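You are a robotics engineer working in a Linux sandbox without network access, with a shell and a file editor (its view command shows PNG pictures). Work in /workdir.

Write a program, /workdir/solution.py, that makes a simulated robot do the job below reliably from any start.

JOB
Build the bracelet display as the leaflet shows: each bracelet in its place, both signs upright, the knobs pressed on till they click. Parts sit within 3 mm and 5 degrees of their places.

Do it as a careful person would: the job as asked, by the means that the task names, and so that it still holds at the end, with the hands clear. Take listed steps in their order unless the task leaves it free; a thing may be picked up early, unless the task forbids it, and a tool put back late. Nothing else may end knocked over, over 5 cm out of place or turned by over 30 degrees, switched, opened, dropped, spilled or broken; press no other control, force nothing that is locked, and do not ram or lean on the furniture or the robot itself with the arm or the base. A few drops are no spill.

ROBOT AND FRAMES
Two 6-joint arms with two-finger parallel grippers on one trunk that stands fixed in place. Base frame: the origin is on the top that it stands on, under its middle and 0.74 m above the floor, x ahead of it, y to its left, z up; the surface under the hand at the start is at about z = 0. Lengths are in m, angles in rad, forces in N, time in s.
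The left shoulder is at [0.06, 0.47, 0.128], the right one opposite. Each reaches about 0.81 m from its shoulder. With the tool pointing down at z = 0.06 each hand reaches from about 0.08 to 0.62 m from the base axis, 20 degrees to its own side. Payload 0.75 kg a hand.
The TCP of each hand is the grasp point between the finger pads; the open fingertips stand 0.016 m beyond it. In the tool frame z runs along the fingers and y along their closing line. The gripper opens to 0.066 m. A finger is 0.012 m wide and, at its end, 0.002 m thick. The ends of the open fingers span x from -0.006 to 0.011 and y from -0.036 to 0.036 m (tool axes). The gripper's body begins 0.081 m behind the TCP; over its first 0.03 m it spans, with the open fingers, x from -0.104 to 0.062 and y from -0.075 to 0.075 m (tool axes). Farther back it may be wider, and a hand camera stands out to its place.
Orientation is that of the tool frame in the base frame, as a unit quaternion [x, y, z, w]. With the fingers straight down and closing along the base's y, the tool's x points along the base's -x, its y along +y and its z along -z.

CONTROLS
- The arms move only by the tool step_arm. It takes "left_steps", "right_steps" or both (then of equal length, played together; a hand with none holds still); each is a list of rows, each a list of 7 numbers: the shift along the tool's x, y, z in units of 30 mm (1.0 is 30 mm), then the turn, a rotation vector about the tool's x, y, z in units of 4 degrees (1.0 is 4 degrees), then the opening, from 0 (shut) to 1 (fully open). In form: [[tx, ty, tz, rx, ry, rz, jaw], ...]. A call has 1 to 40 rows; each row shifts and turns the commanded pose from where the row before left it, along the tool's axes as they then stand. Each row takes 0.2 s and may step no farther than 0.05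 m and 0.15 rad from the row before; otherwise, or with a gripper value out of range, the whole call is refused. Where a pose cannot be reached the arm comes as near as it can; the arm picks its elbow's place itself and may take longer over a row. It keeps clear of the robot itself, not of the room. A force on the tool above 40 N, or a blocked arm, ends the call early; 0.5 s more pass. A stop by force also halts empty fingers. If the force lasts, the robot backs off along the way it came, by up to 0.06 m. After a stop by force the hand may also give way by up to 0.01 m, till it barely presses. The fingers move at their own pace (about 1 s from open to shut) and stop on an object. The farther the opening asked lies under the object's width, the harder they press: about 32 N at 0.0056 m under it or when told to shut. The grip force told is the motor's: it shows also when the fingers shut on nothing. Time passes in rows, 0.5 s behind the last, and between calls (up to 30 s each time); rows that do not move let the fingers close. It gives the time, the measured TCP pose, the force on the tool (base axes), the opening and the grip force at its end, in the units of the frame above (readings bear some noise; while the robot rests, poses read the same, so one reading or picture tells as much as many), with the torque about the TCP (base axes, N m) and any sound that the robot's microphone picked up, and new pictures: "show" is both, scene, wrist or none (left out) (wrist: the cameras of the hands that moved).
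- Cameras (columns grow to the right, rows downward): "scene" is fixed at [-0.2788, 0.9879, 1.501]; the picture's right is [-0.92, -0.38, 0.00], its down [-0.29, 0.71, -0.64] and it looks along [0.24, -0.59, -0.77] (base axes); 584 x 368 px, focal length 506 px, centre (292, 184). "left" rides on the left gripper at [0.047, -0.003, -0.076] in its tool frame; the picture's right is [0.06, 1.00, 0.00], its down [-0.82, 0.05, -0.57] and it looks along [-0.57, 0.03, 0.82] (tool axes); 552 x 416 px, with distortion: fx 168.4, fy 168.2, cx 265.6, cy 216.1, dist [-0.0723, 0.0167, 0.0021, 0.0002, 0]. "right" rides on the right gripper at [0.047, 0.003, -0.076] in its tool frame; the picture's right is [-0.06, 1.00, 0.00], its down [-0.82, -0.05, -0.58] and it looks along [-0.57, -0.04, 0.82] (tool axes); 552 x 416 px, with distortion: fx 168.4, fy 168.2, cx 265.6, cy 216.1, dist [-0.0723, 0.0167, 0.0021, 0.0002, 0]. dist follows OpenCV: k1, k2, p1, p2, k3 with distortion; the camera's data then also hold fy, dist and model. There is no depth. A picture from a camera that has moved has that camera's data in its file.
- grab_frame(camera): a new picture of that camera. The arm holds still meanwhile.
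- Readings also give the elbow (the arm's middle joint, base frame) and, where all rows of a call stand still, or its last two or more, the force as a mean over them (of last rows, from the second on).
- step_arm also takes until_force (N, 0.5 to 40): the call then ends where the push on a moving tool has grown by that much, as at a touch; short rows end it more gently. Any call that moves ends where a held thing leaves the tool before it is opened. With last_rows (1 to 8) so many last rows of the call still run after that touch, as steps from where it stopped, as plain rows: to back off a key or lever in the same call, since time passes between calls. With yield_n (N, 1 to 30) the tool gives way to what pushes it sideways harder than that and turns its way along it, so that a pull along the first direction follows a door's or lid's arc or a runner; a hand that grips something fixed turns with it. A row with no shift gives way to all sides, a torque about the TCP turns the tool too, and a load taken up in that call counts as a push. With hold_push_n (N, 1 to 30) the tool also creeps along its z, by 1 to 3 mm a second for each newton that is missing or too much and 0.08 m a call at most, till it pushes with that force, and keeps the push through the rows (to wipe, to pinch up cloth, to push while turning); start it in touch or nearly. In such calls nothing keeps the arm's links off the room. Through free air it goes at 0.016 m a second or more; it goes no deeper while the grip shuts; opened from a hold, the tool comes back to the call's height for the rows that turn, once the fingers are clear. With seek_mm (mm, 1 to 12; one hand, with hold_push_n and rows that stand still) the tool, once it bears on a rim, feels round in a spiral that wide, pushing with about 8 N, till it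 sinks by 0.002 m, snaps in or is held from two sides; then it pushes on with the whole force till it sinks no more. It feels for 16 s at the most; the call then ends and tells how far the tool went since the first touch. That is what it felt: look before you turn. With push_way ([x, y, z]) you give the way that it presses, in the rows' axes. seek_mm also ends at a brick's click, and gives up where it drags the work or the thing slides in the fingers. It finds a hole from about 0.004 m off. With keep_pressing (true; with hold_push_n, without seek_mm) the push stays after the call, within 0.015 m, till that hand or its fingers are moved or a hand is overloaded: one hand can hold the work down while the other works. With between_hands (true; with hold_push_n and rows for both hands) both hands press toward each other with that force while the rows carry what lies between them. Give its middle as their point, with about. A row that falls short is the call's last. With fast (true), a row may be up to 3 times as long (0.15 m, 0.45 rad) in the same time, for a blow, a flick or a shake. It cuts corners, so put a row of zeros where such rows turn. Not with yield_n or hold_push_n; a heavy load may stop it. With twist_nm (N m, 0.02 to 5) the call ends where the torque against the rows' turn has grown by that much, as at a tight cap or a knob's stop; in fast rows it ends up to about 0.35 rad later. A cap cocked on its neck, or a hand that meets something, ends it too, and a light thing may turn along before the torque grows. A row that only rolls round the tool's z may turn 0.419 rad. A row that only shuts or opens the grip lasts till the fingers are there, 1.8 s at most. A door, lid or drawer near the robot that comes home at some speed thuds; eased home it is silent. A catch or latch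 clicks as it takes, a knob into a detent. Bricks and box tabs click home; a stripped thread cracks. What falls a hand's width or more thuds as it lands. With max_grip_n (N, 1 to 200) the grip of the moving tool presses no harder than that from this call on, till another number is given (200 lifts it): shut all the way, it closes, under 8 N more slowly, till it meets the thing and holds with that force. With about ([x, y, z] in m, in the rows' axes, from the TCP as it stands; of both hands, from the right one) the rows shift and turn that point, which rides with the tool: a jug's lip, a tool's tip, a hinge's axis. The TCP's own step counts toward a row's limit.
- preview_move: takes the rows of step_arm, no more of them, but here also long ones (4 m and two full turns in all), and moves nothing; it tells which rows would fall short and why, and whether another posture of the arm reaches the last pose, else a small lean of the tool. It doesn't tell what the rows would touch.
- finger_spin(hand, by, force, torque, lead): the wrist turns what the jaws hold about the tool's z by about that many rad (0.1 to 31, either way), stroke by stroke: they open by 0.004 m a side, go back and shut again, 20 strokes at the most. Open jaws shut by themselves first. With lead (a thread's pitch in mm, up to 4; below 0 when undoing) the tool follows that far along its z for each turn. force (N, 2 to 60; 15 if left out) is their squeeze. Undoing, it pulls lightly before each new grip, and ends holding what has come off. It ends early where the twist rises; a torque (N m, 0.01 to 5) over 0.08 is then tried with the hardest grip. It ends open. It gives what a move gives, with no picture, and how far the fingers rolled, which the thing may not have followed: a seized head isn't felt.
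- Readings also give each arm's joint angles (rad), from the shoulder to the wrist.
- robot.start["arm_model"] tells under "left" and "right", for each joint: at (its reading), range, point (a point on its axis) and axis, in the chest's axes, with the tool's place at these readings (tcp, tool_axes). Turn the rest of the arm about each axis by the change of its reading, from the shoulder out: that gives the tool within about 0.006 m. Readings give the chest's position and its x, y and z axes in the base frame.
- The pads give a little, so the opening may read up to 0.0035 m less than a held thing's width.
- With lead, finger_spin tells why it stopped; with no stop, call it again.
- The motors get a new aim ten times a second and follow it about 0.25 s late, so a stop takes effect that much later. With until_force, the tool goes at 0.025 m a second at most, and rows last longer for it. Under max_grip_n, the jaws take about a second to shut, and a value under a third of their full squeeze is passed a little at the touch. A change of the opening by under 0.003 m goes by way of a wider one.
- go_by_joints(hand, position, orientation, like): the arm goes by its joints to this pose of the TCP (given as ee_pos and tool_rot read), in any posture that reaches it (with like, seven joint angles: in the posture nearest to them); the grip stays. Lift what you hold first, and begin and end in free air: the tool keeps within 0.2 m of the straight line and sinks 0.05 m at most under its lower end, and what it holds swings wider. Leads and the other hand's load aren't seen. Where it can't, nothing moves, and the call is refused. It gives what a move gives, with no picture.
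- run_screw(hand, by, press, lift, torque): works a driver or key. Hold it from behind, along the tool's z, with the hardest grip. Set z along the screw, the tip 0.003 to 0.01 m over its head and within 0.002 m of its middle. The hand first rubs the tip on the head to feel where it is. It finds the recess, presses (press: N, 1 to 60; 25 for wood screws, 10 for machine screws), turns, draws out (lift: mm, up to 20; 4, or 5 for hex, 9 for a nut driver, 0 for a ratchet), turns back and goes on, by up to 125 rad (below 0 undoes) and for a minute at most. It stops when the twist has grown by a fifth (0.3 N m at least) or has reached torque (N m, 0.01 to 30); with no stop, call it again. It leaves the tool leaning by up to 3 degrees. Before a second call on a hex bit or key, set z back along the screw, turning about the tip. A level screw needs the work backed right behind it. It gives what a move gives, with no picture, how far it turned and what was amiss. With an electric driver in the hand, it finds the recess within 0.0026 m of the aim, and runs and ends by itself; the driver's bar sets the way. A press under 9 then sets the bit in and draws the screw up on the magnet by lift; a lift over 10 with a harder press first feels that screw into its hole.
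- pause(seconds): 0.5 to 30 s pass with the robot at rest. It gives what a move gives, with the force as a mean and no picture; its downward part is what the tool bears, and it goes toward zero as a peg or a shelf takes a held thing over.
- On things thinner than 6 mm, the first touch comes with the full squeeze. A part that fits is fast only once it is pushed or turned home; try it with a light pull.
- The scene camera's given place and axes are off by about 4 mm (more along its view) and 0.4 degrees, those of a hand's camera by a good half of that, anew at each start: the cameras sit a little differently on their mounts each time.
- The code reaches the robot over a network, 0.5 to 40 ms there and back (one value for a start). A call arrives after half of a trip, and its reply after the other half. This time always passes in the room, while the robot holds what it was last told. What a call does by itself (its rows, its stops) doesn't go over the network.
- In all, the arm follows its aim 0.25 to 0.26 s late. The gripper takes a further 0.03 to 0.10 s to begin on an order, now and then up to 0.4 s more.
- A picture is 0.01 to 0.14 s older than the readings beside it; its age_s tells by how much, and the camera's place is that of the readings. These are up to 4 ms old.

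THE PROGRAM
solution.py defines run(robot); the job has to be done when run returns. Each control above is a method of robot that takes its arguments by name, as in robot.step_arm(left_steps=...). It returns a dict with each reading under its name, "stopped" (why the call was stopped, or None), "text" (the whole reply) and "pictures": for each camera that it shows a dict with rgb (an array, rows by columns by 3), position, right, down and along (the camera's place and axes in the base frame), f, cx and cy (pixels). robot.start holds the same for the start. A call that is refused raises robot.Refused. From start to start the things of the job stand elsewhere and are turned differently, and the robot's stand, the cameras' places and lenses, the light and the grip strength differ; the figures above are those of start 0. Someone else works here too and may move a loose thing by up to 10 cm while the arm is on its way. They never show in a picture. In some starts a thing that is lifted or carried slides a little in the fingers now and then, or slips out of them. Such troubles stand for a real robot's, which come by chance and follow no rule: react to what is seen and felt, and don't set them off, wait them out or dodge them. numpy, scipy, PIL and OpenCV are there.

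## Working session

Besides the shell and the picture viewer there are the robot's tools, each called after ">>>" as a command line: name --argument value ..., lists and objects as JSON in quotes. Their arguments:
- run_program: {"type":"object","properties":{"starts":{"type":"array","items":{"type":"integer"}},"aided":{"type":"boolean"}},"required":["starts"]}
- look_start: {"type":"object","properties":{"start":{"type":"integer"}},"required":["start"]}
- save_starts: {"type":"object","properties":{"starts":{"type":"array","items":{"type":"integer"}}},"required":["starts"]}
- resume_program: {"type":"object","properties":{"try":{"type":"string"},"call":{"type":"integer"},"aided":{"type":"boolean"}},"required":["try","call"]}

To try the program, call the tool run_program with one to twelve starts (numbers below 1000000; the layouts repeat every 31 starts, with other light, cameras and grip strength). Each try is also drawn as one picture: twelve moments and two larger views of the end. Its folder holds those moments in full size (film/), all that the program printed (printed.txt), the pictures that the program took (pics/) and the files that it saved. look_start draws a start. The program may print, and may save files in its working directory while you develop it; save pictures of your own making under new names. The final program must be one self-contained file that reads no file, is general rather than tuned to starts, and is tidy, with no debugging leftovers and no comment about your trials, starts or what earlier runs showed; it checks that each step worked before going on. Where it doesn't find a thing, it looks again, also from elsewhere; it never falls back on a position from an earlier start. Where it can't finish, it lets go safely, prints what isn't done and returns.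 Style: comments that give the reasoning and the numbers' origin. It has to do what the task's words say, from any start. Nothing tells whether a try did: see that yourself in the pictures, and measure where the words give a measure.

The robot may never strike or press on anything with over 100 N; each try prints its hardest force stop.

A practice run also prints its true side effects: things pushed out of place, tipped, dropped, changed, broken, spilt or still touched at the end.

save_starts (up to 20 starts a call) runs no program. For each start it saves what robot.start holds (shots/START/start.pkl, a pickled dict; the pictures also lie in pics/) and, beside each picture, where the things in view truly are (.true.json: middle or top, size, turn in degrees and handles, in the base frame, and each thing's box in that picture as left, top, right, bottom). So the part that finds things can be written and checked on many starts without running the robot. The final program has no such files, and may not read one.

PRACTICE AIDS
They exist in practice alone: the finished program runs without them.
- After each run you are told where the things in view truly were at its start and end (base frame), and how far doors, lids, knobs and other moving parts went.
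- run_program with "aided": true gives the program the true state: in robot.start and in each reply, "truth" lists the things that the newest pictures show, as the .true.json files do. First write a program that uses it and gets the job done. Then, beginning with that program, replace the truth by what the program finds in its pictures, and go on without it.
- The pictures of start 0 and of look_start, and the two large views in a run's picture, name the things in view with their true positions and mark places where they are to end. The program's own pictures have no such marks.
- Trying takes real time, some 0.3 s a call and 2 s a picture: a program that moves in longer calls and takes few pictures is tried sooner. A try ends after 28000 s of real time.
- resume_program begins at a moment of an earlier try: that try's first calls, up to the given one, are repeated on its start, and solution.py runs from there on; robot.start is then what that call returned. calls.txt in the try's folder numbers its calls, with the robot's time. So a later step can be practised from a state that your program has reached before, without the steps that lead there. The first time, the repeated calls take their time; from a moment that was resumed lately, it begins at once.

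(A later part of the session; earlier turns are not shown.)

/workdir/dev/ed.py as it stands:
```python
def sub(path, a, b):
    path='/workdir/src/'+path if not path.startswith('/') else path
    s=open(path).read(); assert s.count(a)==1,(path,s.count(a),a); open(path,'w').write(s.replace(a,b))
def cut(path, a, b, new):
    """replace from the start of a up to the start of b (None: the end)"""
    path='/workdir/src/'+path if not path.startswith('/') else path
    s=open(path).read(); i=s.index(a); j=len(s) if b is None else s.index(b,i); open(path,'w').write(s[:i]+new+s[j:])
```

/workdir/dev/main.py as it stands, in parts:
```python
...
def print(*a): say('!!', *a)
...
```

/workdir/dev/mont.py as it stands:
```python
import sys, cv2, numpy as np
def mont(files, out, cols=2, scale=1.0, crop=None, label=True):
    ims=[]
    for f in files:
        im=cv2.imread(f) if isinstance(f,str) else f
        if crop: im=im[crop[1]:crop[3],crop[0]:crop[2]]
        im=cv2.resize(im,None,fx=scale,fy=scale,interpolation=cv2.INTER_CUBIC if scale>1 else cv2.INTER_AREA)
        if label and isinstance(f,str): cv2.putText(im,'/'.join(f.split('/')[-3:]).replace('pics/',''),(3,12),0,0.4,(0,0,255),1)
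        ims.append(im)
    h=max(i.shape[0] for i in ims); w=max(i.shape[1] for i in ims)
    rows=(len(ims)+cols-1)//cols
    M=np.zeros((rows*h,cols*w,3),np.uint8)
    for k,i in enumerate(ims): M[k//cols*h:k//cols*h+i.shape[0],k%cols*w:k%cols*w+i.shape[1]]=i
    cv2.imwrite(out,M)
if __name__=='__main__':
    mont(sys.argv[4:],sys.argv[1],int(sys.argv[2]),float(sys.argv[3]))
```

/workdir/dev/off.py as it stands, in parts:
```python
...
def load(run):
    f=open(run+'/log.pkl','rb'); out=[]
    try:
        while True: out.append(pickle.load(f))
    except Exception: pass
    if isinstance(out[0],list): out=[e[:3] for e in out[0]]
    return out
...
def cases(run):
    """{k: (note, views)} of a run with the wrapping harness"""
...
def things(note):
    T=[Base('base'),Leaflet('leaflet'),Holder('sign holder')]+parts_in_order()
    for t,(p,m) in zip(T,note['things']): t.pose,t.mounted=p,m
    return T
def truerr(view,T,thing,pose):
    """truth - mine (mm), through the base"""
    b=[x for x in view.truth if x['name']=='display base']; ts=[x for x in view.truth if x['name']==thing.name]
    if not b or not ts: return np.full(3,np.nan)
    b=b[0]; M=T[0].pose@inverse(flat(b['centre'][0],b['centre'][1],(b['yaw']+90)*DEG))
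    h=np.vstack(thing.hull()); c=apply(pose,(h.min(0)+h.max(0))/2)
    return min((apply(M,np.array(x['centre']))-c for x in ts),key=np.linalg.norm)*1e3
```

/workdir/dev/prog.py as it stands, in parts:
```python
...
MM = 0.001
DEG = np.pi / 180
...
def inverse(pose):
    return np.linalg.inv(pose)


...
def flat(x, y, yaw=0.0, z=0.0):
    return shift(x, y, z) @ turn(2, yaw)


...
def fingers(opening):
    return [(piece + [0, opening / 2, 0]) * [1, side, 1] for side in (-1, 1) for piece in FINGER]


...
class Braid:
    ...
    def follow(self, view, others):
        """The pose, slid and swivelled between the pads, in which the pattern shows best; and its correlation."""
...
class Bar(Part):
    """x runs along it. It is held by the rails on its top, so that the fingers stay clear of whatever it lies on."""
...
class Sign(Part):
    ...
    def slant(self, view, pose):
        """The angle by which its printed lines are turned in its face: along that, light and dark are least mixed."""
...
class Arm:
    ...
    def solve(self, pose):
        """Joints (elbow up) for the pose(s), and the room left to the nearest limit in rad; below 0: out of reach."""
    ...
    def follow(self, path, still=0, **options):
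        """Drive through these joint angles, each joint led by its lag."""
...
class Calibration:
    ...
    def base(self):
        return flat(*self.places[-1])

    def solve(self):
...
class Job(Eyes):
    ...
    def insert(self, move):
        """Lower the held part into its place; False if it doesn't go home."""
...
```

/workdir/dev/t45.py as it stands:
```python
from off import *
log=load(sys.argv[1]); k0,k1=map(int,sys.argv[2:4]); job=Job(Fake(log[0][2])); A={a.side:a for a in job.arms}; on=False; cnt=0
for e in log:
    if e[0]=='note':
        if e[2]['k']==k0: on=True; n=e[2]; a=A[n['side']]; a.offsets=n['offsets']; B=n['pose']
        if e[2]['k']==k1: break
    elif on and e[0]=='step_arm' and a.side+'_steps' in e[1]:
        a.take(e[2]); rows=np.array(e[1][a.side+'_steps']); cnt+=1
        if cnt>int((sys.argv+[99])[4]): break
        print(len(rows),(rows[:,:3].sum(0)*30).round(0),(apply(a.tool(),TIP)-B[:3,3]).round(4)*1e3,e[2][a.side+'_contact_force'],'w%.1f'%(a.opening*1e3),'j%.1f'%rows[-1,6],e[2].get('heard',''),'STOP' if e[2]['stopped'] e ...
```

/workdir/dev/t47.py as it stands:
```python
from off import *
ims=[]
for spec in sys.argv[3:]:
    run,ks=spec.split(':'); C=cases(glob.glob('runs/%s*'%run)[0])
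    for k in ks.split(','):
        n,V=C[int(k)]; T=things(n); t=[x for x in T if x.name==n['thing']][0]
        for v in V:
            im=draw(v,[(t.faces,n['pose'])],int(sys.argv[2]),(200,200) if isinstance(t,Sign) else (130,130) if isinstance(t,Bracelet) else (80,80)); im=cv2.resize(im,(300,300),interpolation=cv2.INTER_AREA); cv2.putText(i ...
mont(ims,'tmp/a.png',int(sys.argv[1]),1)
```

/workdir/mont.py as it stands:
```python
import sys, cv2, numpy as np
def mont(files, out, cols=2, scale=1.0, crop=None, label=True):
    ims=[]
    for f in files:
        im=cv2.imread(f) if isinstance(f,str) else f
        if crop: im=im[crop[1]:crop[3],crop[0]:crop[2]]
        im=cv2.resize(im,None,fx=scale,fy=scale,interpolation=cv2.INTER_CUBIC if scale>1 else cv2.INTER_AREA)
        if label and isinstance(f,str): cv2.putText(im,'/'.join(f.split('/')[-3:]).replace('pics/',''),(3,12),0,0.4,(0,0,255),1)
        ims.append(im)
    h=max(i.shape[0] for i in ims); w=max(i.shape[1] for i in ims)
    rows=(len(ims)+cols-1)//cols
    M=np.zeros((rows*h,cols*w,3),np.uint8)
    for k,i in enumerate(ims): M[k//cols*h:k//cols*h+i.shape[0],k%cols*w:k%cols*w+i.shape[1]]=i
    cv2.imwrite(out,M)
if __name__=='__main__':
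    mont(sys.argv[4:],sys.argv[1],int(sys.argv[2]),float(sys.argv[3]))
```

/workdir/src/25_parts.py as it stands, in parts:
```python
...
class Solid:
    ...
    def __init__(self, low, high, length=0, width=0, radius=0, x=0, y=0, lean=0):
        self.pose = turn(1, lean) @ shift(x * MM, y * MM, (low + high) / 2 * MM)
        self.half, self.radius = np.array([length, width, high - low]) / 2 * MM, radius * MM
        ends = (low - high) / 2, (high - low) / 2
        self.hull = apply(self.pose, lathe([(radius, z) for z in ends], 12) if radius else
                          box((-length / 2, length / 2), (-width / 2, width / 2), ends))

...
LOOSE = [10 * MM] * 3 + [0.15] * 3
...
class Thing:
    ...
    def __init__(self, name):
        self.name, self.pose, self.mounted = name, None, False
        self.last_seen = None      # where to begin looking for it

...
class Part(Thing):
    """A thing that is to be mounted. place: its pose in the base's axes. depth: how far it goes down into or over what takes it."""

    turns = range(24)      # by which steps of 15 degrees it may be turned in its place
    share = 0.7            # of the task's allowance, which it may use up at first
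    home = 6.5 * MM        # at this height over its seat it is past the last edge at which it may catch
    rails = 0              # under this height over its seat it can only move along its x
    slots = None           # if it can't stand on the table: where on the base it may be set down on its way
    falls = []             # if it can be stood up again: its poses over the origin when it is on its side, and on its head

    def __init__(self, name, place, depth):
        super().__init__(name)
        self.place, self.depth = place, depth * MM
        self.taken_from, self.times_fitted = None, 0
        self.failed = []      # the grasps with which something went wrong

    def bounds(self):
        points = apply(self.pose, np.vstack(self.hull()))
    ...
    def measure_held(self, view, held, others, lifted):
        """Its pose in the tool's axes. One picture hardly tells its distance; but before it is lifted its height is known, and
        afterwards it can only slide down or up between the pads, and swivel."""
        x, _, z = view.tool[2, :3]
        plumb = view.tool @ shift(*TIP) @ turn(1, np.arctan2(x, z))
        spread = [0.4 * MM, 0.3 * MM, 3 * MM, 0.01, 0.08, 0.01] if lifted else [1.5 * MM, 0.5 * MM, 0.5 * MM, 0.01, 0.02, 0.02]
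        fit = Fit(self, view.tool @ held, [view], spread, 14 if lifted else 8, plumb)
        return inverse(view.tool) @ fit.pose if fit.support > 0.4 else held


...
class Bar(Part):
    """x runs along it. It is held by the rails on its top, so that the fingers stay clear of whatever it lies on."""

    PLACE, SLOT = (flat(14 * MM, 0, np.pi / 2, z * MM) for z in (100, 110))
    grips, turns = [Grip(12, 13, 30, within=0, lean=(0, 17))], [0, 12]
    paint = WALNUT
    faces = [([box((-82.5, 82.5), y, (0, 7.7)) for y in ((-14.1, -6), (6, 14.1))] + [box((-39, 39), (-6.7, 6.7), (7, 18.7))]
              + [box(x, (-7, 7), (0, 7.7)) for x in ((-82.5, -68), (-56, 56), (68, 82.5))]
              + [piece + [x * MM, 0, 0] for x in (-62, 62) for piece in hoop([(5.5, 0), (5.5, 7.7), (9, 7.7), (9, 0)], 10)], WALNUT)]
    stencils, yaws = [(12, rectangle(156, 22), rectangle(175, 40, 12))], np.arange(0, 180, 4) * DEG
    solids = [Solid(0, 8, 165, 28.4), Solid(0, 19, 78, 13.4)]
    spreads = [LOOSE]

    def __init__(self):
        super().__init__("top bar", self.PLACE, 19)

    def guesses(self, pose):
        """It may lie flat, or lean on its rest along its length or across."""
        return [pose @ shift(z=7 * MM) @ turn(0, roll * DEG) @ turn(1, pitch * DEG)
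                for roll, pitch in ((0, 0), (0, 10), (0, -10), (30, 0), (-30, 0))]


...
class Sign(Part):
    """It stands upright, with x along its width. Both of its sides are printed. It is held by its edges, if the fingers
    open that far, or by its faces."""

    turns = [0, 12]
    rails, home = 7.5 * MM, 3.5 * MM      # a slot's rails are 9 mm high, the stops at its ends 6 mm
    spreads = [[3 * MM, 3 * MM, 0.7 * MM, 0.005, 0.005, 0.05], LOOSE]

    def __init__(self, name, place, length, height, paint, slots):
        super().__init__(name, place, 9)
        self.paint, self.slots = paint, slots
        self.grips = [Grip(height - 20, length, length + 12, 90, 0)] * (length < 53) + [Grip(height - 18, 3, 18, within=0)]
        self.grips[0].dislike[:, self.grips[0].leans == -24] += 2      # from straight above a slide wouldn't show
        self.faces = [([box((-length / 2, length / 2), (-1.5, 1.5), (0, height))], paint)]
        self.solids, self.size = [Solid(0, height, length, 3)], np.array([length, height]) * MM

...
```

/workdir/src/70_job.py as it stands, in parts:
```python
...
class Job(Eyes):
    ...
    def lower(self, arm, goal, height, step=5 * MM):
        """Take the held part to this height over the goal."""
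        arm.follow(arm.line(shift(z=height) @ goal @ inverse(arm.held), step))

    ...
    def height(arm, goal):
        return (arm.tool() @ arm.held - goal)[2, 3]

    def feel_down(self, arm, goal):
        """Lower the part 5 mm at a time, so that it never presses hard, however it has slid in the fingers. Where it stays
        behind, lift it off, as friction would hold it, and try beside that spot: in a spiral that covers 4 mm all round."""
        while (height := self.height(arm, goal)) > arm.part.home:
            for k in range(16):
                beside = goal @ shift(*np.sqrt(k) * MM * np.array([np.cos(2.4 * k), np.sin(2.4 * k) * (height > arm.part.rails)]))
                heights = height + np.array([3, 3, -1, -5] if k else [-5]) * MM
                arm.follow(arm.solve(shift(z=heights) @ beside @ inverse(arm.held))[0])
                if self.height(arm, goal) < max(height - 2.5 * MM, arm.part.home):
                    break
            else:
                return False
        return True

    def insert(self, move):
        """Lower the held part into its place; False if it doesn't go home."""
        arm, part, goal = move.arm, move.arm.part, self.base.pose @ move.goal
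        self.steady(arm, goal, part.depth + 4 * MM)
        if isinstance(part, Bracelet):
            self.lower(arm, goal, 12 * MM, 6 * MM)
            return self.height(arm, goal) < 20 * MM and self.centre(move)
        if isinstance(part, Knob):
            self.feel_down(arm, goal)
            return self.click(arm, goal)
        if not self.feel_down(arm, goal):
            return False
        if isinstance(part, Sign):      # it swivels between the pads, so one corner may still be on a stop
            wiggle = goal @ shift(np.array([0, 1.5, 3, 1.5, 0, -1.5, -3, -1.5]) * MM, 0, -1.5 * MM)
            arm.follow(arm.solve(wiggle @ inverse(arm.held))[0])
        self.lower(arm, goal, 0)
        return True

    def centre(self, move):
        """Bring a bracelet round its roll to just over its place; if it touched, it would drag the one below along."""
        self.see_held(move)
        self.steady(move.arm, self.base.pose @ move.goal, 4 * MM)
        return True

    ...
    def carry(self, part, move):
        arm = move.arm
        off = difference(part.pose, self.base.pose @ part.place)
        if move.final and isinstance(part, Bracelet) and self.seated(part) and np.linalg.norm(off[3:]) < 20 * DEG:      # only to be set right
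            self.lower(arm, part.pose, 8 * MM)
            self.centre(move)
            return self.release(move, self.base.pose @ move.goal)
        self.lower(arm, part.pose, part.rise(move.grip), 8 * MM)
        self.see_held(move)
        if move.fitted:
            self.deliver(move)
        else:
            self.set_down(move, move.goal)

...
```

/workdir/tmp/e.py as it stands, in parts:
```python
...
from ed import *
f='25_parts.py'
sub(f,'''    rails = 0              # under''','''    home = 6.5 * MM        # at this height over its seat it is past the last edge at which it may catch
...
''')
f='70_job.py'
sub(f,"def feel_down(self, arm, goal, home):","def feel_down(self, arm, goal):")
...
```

```bash
cd /workdir && python3 - <<'EOF'
import sys; sys.path.insert(0,'/workdir/dev')
from off import *
C=cases('runs/031_start26'); ims=[]
for k in range(143,172):
    if k not in C: break
    n,V=C[k]
    if n['thing']!='header sign': continue
    T=things(n); G=T[0].pose@Bar.SLOT; o=inverse(G)@n['pose']; sg=np.sign(o[0,0]); x=[x for x in V[-1].truth if x['name']=='header sign']
    print(k,n['what'],'foot',o[:3,3]*1e3,'slant %.1f'%(o[0,2]/DEG),'true',x and x[0]['tilt'],'printed',[round(T[-1].slant(v,n['pose'])/DEG,1) for v in V],'terr',inverse(G)[:3,:3]@truerr(V[-1],T,T[-1],n['pose']))
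EOF
python3 dev/t47.py 5 3 031_start26:147,150,152,155,156,158
```

```text
143 look foot [-304.52  -15.72 -101.65] slant 0.2 true 0 printed [np.float64(0.0), 0.0] terr [-0.03 -3.68  1.65]
144 last foot [-304.76  -15.9  -101.56] slant 0.2 true 0 printed [0.0] terr [ 0.22 -3.52  1.56]
145 held foot [-304.16  -16.03 -101.45] slant -0.1 true 0 printed [0.0] terr [-0.26 -3.09  1.45]
146 held foot [-304.48  -15.95  -57.71] slant 0.2 true 0 printed [0.0] terr [-0.07 -3.24  0.71]
147 held foot [ 4.    0.27 29.81] slant -6.4 true 1 printed [0.0] terr [-0.98 -0.63  1.35]
150 look foot [-3.2  -0.29  3.28] slant 5.1 true 5 printed [np.float64(0.0), 0.0] terr [ 0.22  0.49 -0.18]
152 look foot [-3.13  0.01  3.5 ] slant 5.3 true 5 printed [np.float64(0.0), 0.0] terr [ 0.08  0.05 -0.39]
154 held foot [-3.41 -0.01  3.52] slant 4.8 true 5 printed [0.0] terr [ 0.54  0.93 -0.43]
155 held foot [-1.77 -0.73 49.7 ] slant 0.8 true 5 printed [0.0] terr [ 0.64  1.73 -0.69]
156 held foot [ 0.23 -0.26 30.1 ] slant -0.8 true 4 printed [0.0] terr [ 0.34  1.28 -0.1 ]
158 held foot [ 1.72  0.35 31.3 ] slant -0.2 true 5 printed [0.0] terr [-2.42  0.47 -1.3 ]
161 look foot [-3.77  0.02  2.62] slant 4.9 true 5 printed [np.float64(-0.5), 0.0] terr [-0.14  0.96  0.47]
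163 look foot [-4.07  0.23  3.61] slant 5.8 true 5 printed [np.float64(-1.0), 0.0] terr [-0.21  0.67 -0.49]
165 held foot [-5.49 -0.39  4.46] slant 5.1 true 5 printed [0.0] terr [ 1.49  0.42 -1.36]
166 held foot [-5.82 -0.56 48.47] slant 4.6 true 5 printed [0.0] terr [2.07 0.61 1.61]
167 held foot [-0.45 -0.42 29.29] slant -0.5 true 1 printed [0.0] terr [1.92 0.5  1.71]
170 look foot [ 0.27 -0.09  0.32] slant -0.0 true 0 printed [np.float64(-1.5), 0.0] terr [-0.02  0.11 -0.32]
```

View /workdir/tmp/a.png

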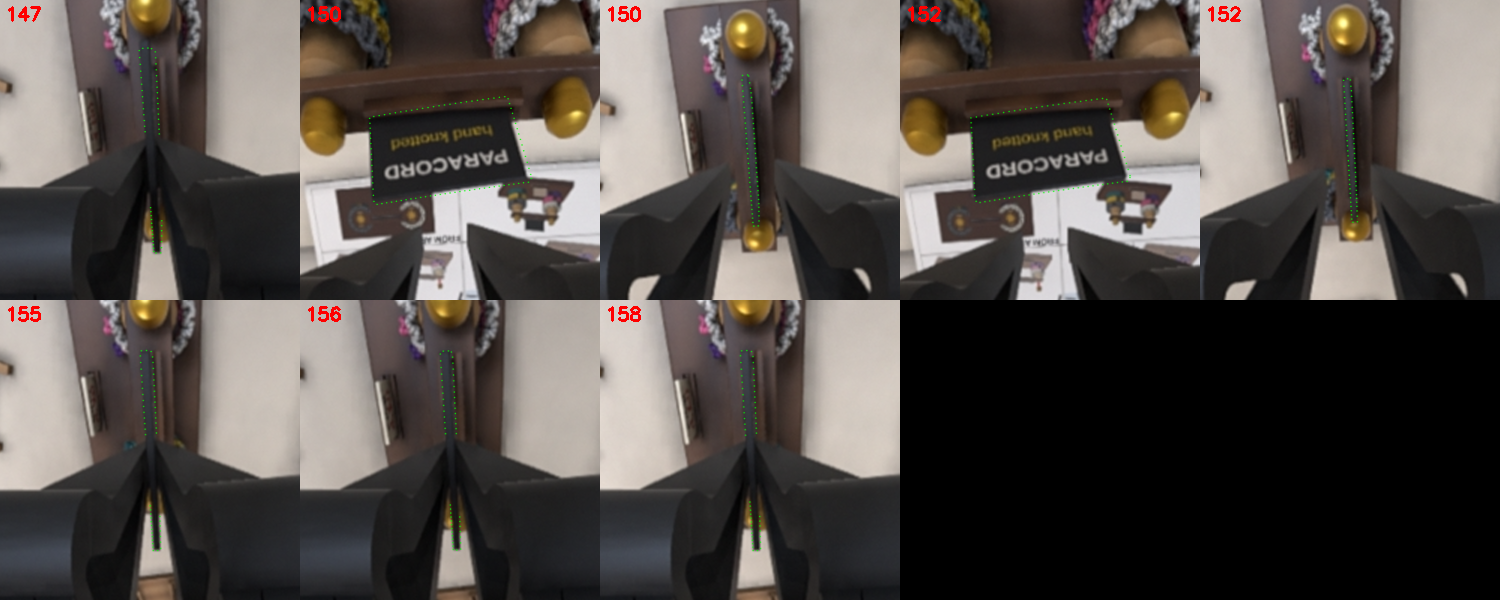

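```bash
cd /workdir && python3 - <<'EOF'
import sys; sys.path.insert(0,'dev')
from ed import *
sub('25_parts.py',"    rails = 0              # under this height over its seat it can only move along its x\n",
"    rails = 0              # under this height over its seat it can only move along its x\n    astray = 4 * MM        # how far beside its way in it may come to rest\n    swivel = 0.08          # rad: how far it may seem to have turned between the pads\n")
sub('25_parts.py',"3 * MM, 0.01, 0.08, 0.01] if lifted","3 * MM, 0.01, self.swivel, 0.01] if lifted")
sub('25_parts.py',"    rails, home = 7.5 * MM, 3.5 * MM      # a slot's rails are 9 mm high, the stops at its ends 6 mm\n",
"    rails, home = 7.5 * MM, 3.5 * MM      # a slot's rails are 9 mm high, the stops at its ends 6 mm\n    swivel = 0.01                         # seen edge-on, a false edge would pass for a turn\n")
sub('25_parts.py',"    spreads = [LOOSE]\n\n    def __init__(self):\n        super().__init__(\"top bar\"","    spreads = [LOOSE]\n    astray = 2.2 * MM      # it catches on the pins' steps, and there it has only so much play\n\n    def __init__(self):\n        super().__init__(\"top bar\"")
cut('70_job.py','    def feel_down(','    def insert(','''    def feel_down(self, arm, goal):
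        """Lower the part 5 mm at a time, so that it never presses hard, however it has slid in the fingers. Where it stays
        behind, lift it off, as friction would hold it, and try beside that spot, in a sunflower's spiral, and a little turned."""
        part = arm.part
        while (height := self.height(arm, goal)) > part.home:
            for k in range(16):
                x, y = part.astray * np.sqrt(k / 15) * np.array([np.cos(2.4 * k), np.sin(2.4 * k) * (height > part.rails)])
                heights = height + np.array([3, 3, -1, -5] if k else [-5]) * MM
                arm.follow(arm.solve(goal @ flat(x, y, np.sin(1.7 * k) * DEG, heights) @ inverse(arm.held))[0])
                if self.height(arm, goal) < max(height - 2.5 * MM, part.home):
                    break
            else:
                return False
        return True

''')
sub('70_job.py',"            self.lower(arm, goal, 12 * MM, 6 * MM)\n            return self.height(arm, goal) < 20 * MM","            self.lower(arm, goal, 14 * MM, 6 * MM)\n            return self.height(arm, goal) < 22 * MM")
sub('70_job.py','''to just over its place; if it touched, it would drag the one below along."""''','''to just over its place. If it touched, it would drag those below along; and it
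        may hang up to 6 mm lower than it seems."""''')
sub('70_job.py',"self.base.pose @ move.goal, 4 * MM)","self.base.pose @ move.goal, 6.5 * MM)")
sub('70_job.py',"self.lower(arm, part.pose, 8 * MM)","self.lower(arm, part.pose, 10 * MM)")
EOF
python3 build.py
python3 dev/t45.py runs/031_start30 $(grep -B1 "top bar: it isn" runs/031_start30/out.txt | head -1 | sed 's/.*#\([0-9]*\).*/\1/') 999 12 | cut -c1-100; python3 dev/t45.py runs/030_start23 84 85 12 | cut -c1-100; grep -B2 "top bar: it isn" runs/031_start30/out.txt
```

```text
3 [ 4. 13. 22.] [-7.2  1.7 10.5] [-0.6, 2.9, 4.5] w29.8 j0.5  
1 [-2. -5. -8.] [-6.   0.6 11.1] [2.0, 1.2, -0.8] w29.8 j0.5  
1 [0. 0. 0.] [-7.   2.5 15. ] [-0.6, 3.7, 3.6] w4.2 j0.0  
1 [0. 0. 0.] [-6.5  2.4 18.2] [-1.8, -1.3, 5.2] w29.4 j0.5  
3 [ -6. -26. -45.] [-6.2  1.8 55.2] [1.2, -2.3, -5.7] w29.8 j0.5  
3 [ -1. -20. -31.] [-6.1  1.6 91.8] [0.8, -0.4, -7.2] w29.8 j0.5  
3 [ -1. -20. -31.] [ -6.5   0.3 128.5] [1.0, -0.3, -6.1] w29.8 j0.5  
6 [-18. -13.  12.] [  4.6  12.3 115.8] [0.1, 0.7, -5.0] w29.8 j0.5  
10 [35. -9. -5.] [ 12.5 -14.5 115.7] [6.3, 10.2, -0.6] w29.8 j0.5  
1 [0. 0. 0.] [ 12.  -15.5 115.6] [6.3, 9.3, 0.7] w29.8 j0.5  
12 [-47.  52.  71.] [-60.8  10.9  73.8] [-3.2, -13.1, -2.8] w29.8 j0.5  
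3 [  2. -63.  33.] [-2.5 -0.4 44.2] [0.1, 2.4, 4.6] w29.8 j0.5  
3 [-3. 11. 23.] [ 7.4 -0.7 10.8] [1.7, 1.0, 4.8] w29.8 j0.5  
1 [  2.  -4. -10.] [ 7.  -0.5 10.9] [0.2, 0.8, -0.5] w29.8 j0.5  
1 [0. 0. 0.] [ 6.  -0.4 12.9] [0.7, 1.1, 1.6] w4.5 j0.0  
1 [0. 0. 0.] [ 4.1  1.5 16.8] [-1.3, 1.0, 6.5] w29.3 j0.5  
3 [  4. -23. -38.] [ 4.6  0.5 47.8] [0.4, 0.6, -7.3] w30.5 j0.5  
3 [ -1. -16. -27.] [ 5.1 -0.8 79.8] [-1.0, 0.9, -7.0] w30.5 j0.5  
3 [ -1. -17. -28.] [  5.4  -3.1 111. ] [0.2, 0.4, -5.8] w30.5 j0.5  
3 [ -2. -16. -27.] [  6.   -5.  141.5] [-0.1, 1.2, -6.0] w30.5 j0.5  
24 [ 1. 20. 15.] [  1.9  12.1 129. ] [2.9, 13.1, 1.9] w30.5 j0.5  
10 [32. -8. -5.] [ 13.8 -13.3 128.8] [3.9, 11.5, -1.2] w30.5 j0.5  
1 [0. 0. 0.] [ 13.6 -14.1 129.1] [4.1, 8.2, -1.3] w30.5 j0.5  
9 [ 14. -61.  60.] [67.   7.2 69.9] [-3.8, -10.9, -1.1] w30.5 j0.5  
 look#88 0.66 [-3.5 -1.2 4.7][-2.4 -3.8 0.5] T[3.1 -1.6 2.1]y-0
 last#89 0.60 [-0.1 0.2 -0.2][0.0 -0.0 -0.1]
!! top bar: it isn't in the fingers
```

```bash
cd /workdir && python3 - <<'EOF'
import sys; sys.path.insert(0,'/workdir/dev')
from off import *
n=0; on=False
for e in load('runs/030_start23')[1:]:
    if e[0]=='note': on=e[2]['k']==84 or on
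    elif e[0]!='refused':
        n+=1
        if on:
            print(n,e[0],e[2].get('right_grip_width'),e[2].get('t'))
            if e[2].get('right_grip_width',1)<.01: break
EOF
sed -n 408,414p runs/030_start23/calls.txt | cut -c1-100
cat > solution.py <<'EOF'
import cv2
def run(robot):
    def look(tag):
        r = robot.grab_frame(camera="right"); t = r["truth"]; t = t["things"] if isinstance(t, dict) else t
        cv2.imwrite("p_%s.png" % tag, r["pictures"]["right"]["rgb"][..., ::-1])
        open("out.txt", "a").write("%s %s\n" % (tag, [(x["centre"], x["yaw"], x["tilt"]) for x in t if x["name"] == "top bar"]))
    look("a")
    r = robot.step_arm(right_steps=[[0] * 7]); open("out.txt", "a").write("w %s\n" % r["right_grip_width"])
    look("b")
EOF
```

```text
411 step_arm 0.0298 538.1
412 step_arm 0.0298 538.8
413 step_arm 0.0045 539.9
408 536.0 s step_arm
409 536.7 s step_arm
410 536.7 s grab_frame
411 538.1 s step_arm
412 538.8 s step_arm
413 539.9 s step_arm
414 541.0 s step_arm
```

>>> resume_program --try "030_start23" --call 412 --aided true

```text
start 23: the program ran to its end; ended at 540 s after 3 calls; force stops 0; side effects: ds bridge is still touched; picture: runs/032_start23/film.png
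truly, at the start (base frame, m): display base middle [0.337, -0.079, 0.022], turned -91.0 degrees; display roll middle [0.145, 0.225, 0.049], turned -14.0 degrees; display roll middle [0.449, -0.099, 0.049], turned 163.0 degrees; purple bracelet middle [0.091, -0.234, 0.009], turned -25.0 degrees; teal bracelet middle [0.22, 0.035, 0.009], turned 0.0 degrees; pink bracelet middle [0.449, -0.266, 0.009], turned 21.0 degrees; yellow bracelet middle [0.407, 0.114, 0.009], turned 65.0 degrees; white bracelet middle [0.284, 0.144, 0.009], turned -6.0 degrees; grey bracelet middle [0.387, -0.438, 0.009], turned 59.0 degrees; top bar middle [0.13, -0.093, 0.01], turned -85.0 degrees; header sign middle [0.291, -0.371, 0.035], turned -117.0 degrees; price sign middle [0.238, -0.344, 0.03], turned -117.0 degrees; brass knob middle [0.147, 0.079, 0.011], turned 151.0 degrees; brass knob middle [0.215, 0.15, 0.011], turned 28.0 degrees; sign holder middle [0.264, -0.358, 0.01], turned -117.0 degrees; bar rest middle [0.21, -0.08, 0.006], turned -90.0 degrees
truly, at the end (base frame, m): display base middle [0.337, -0.079, 0.022], turned -91.0 degrees; display roll middle [0.352, -0.017, 0.071], turned 25.0 degrees; display roll middle [0.35, -0.142, 0.071], turned 164.0 degrees; purple bracelet middle [0.349, -0.019, 0.031], turned -156.0 degrees; teal bracelet middle [0.349, -0.141, 0.031], turned 154.0 degrees; pink bracelet middle [0.349, -0.017, 0.049], turned 179.0 degrees; yellow bracelet middle [0.347, -0.141, 0.049], turned 179.0 degrees; white bracelet middle [0.349, -0.016, 0.067], turned 155.0 degrees; grey bracelet middle [0.346, -0.143, 0.067], turned -155.0 degrees; top bar middle [0.13, -0.092, 0.011], turned -84.0 degrees; header sign middle [0.291, -0.371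, 0.035], turned -117.0 degrees; price sign middle [0.238, -0.344, 0.03], turned -117.0 degrees; brass knob middle [0.147, 0.079, 0.011], turned 151.0 degrees; brass knob middle [0.215, 0.15, 0.011], turned 28.0 degrees; bar rest middle [0.21, -0.08, 0.006], turned -90.0 degrees; cover plate middle [0.26, 0.397, 0.013], turned -90.0 degrees
```

```bash
cd /workdir && cat runs/032_start23/out.txt; python3 - <<'EOF'
import sys,cv2; sys.path.insert(0,'/workdir')
from mont import mont
mont([cv2.resize(cv2.imread('runs/032_start23/p_%s.png'%t)[110:290,170:380],None,fx=3,fy=3,interpolation=cv2.INTER_CUBIC) for t in 'ab'],'tmp/a.png',2,1)
EOF
```

```text
a [([0.13, -0.093, 0.01], -85.0, 0)]
w 0.0044
b [([0.13, -0.092, 0.011], -84.0, 6)]
```

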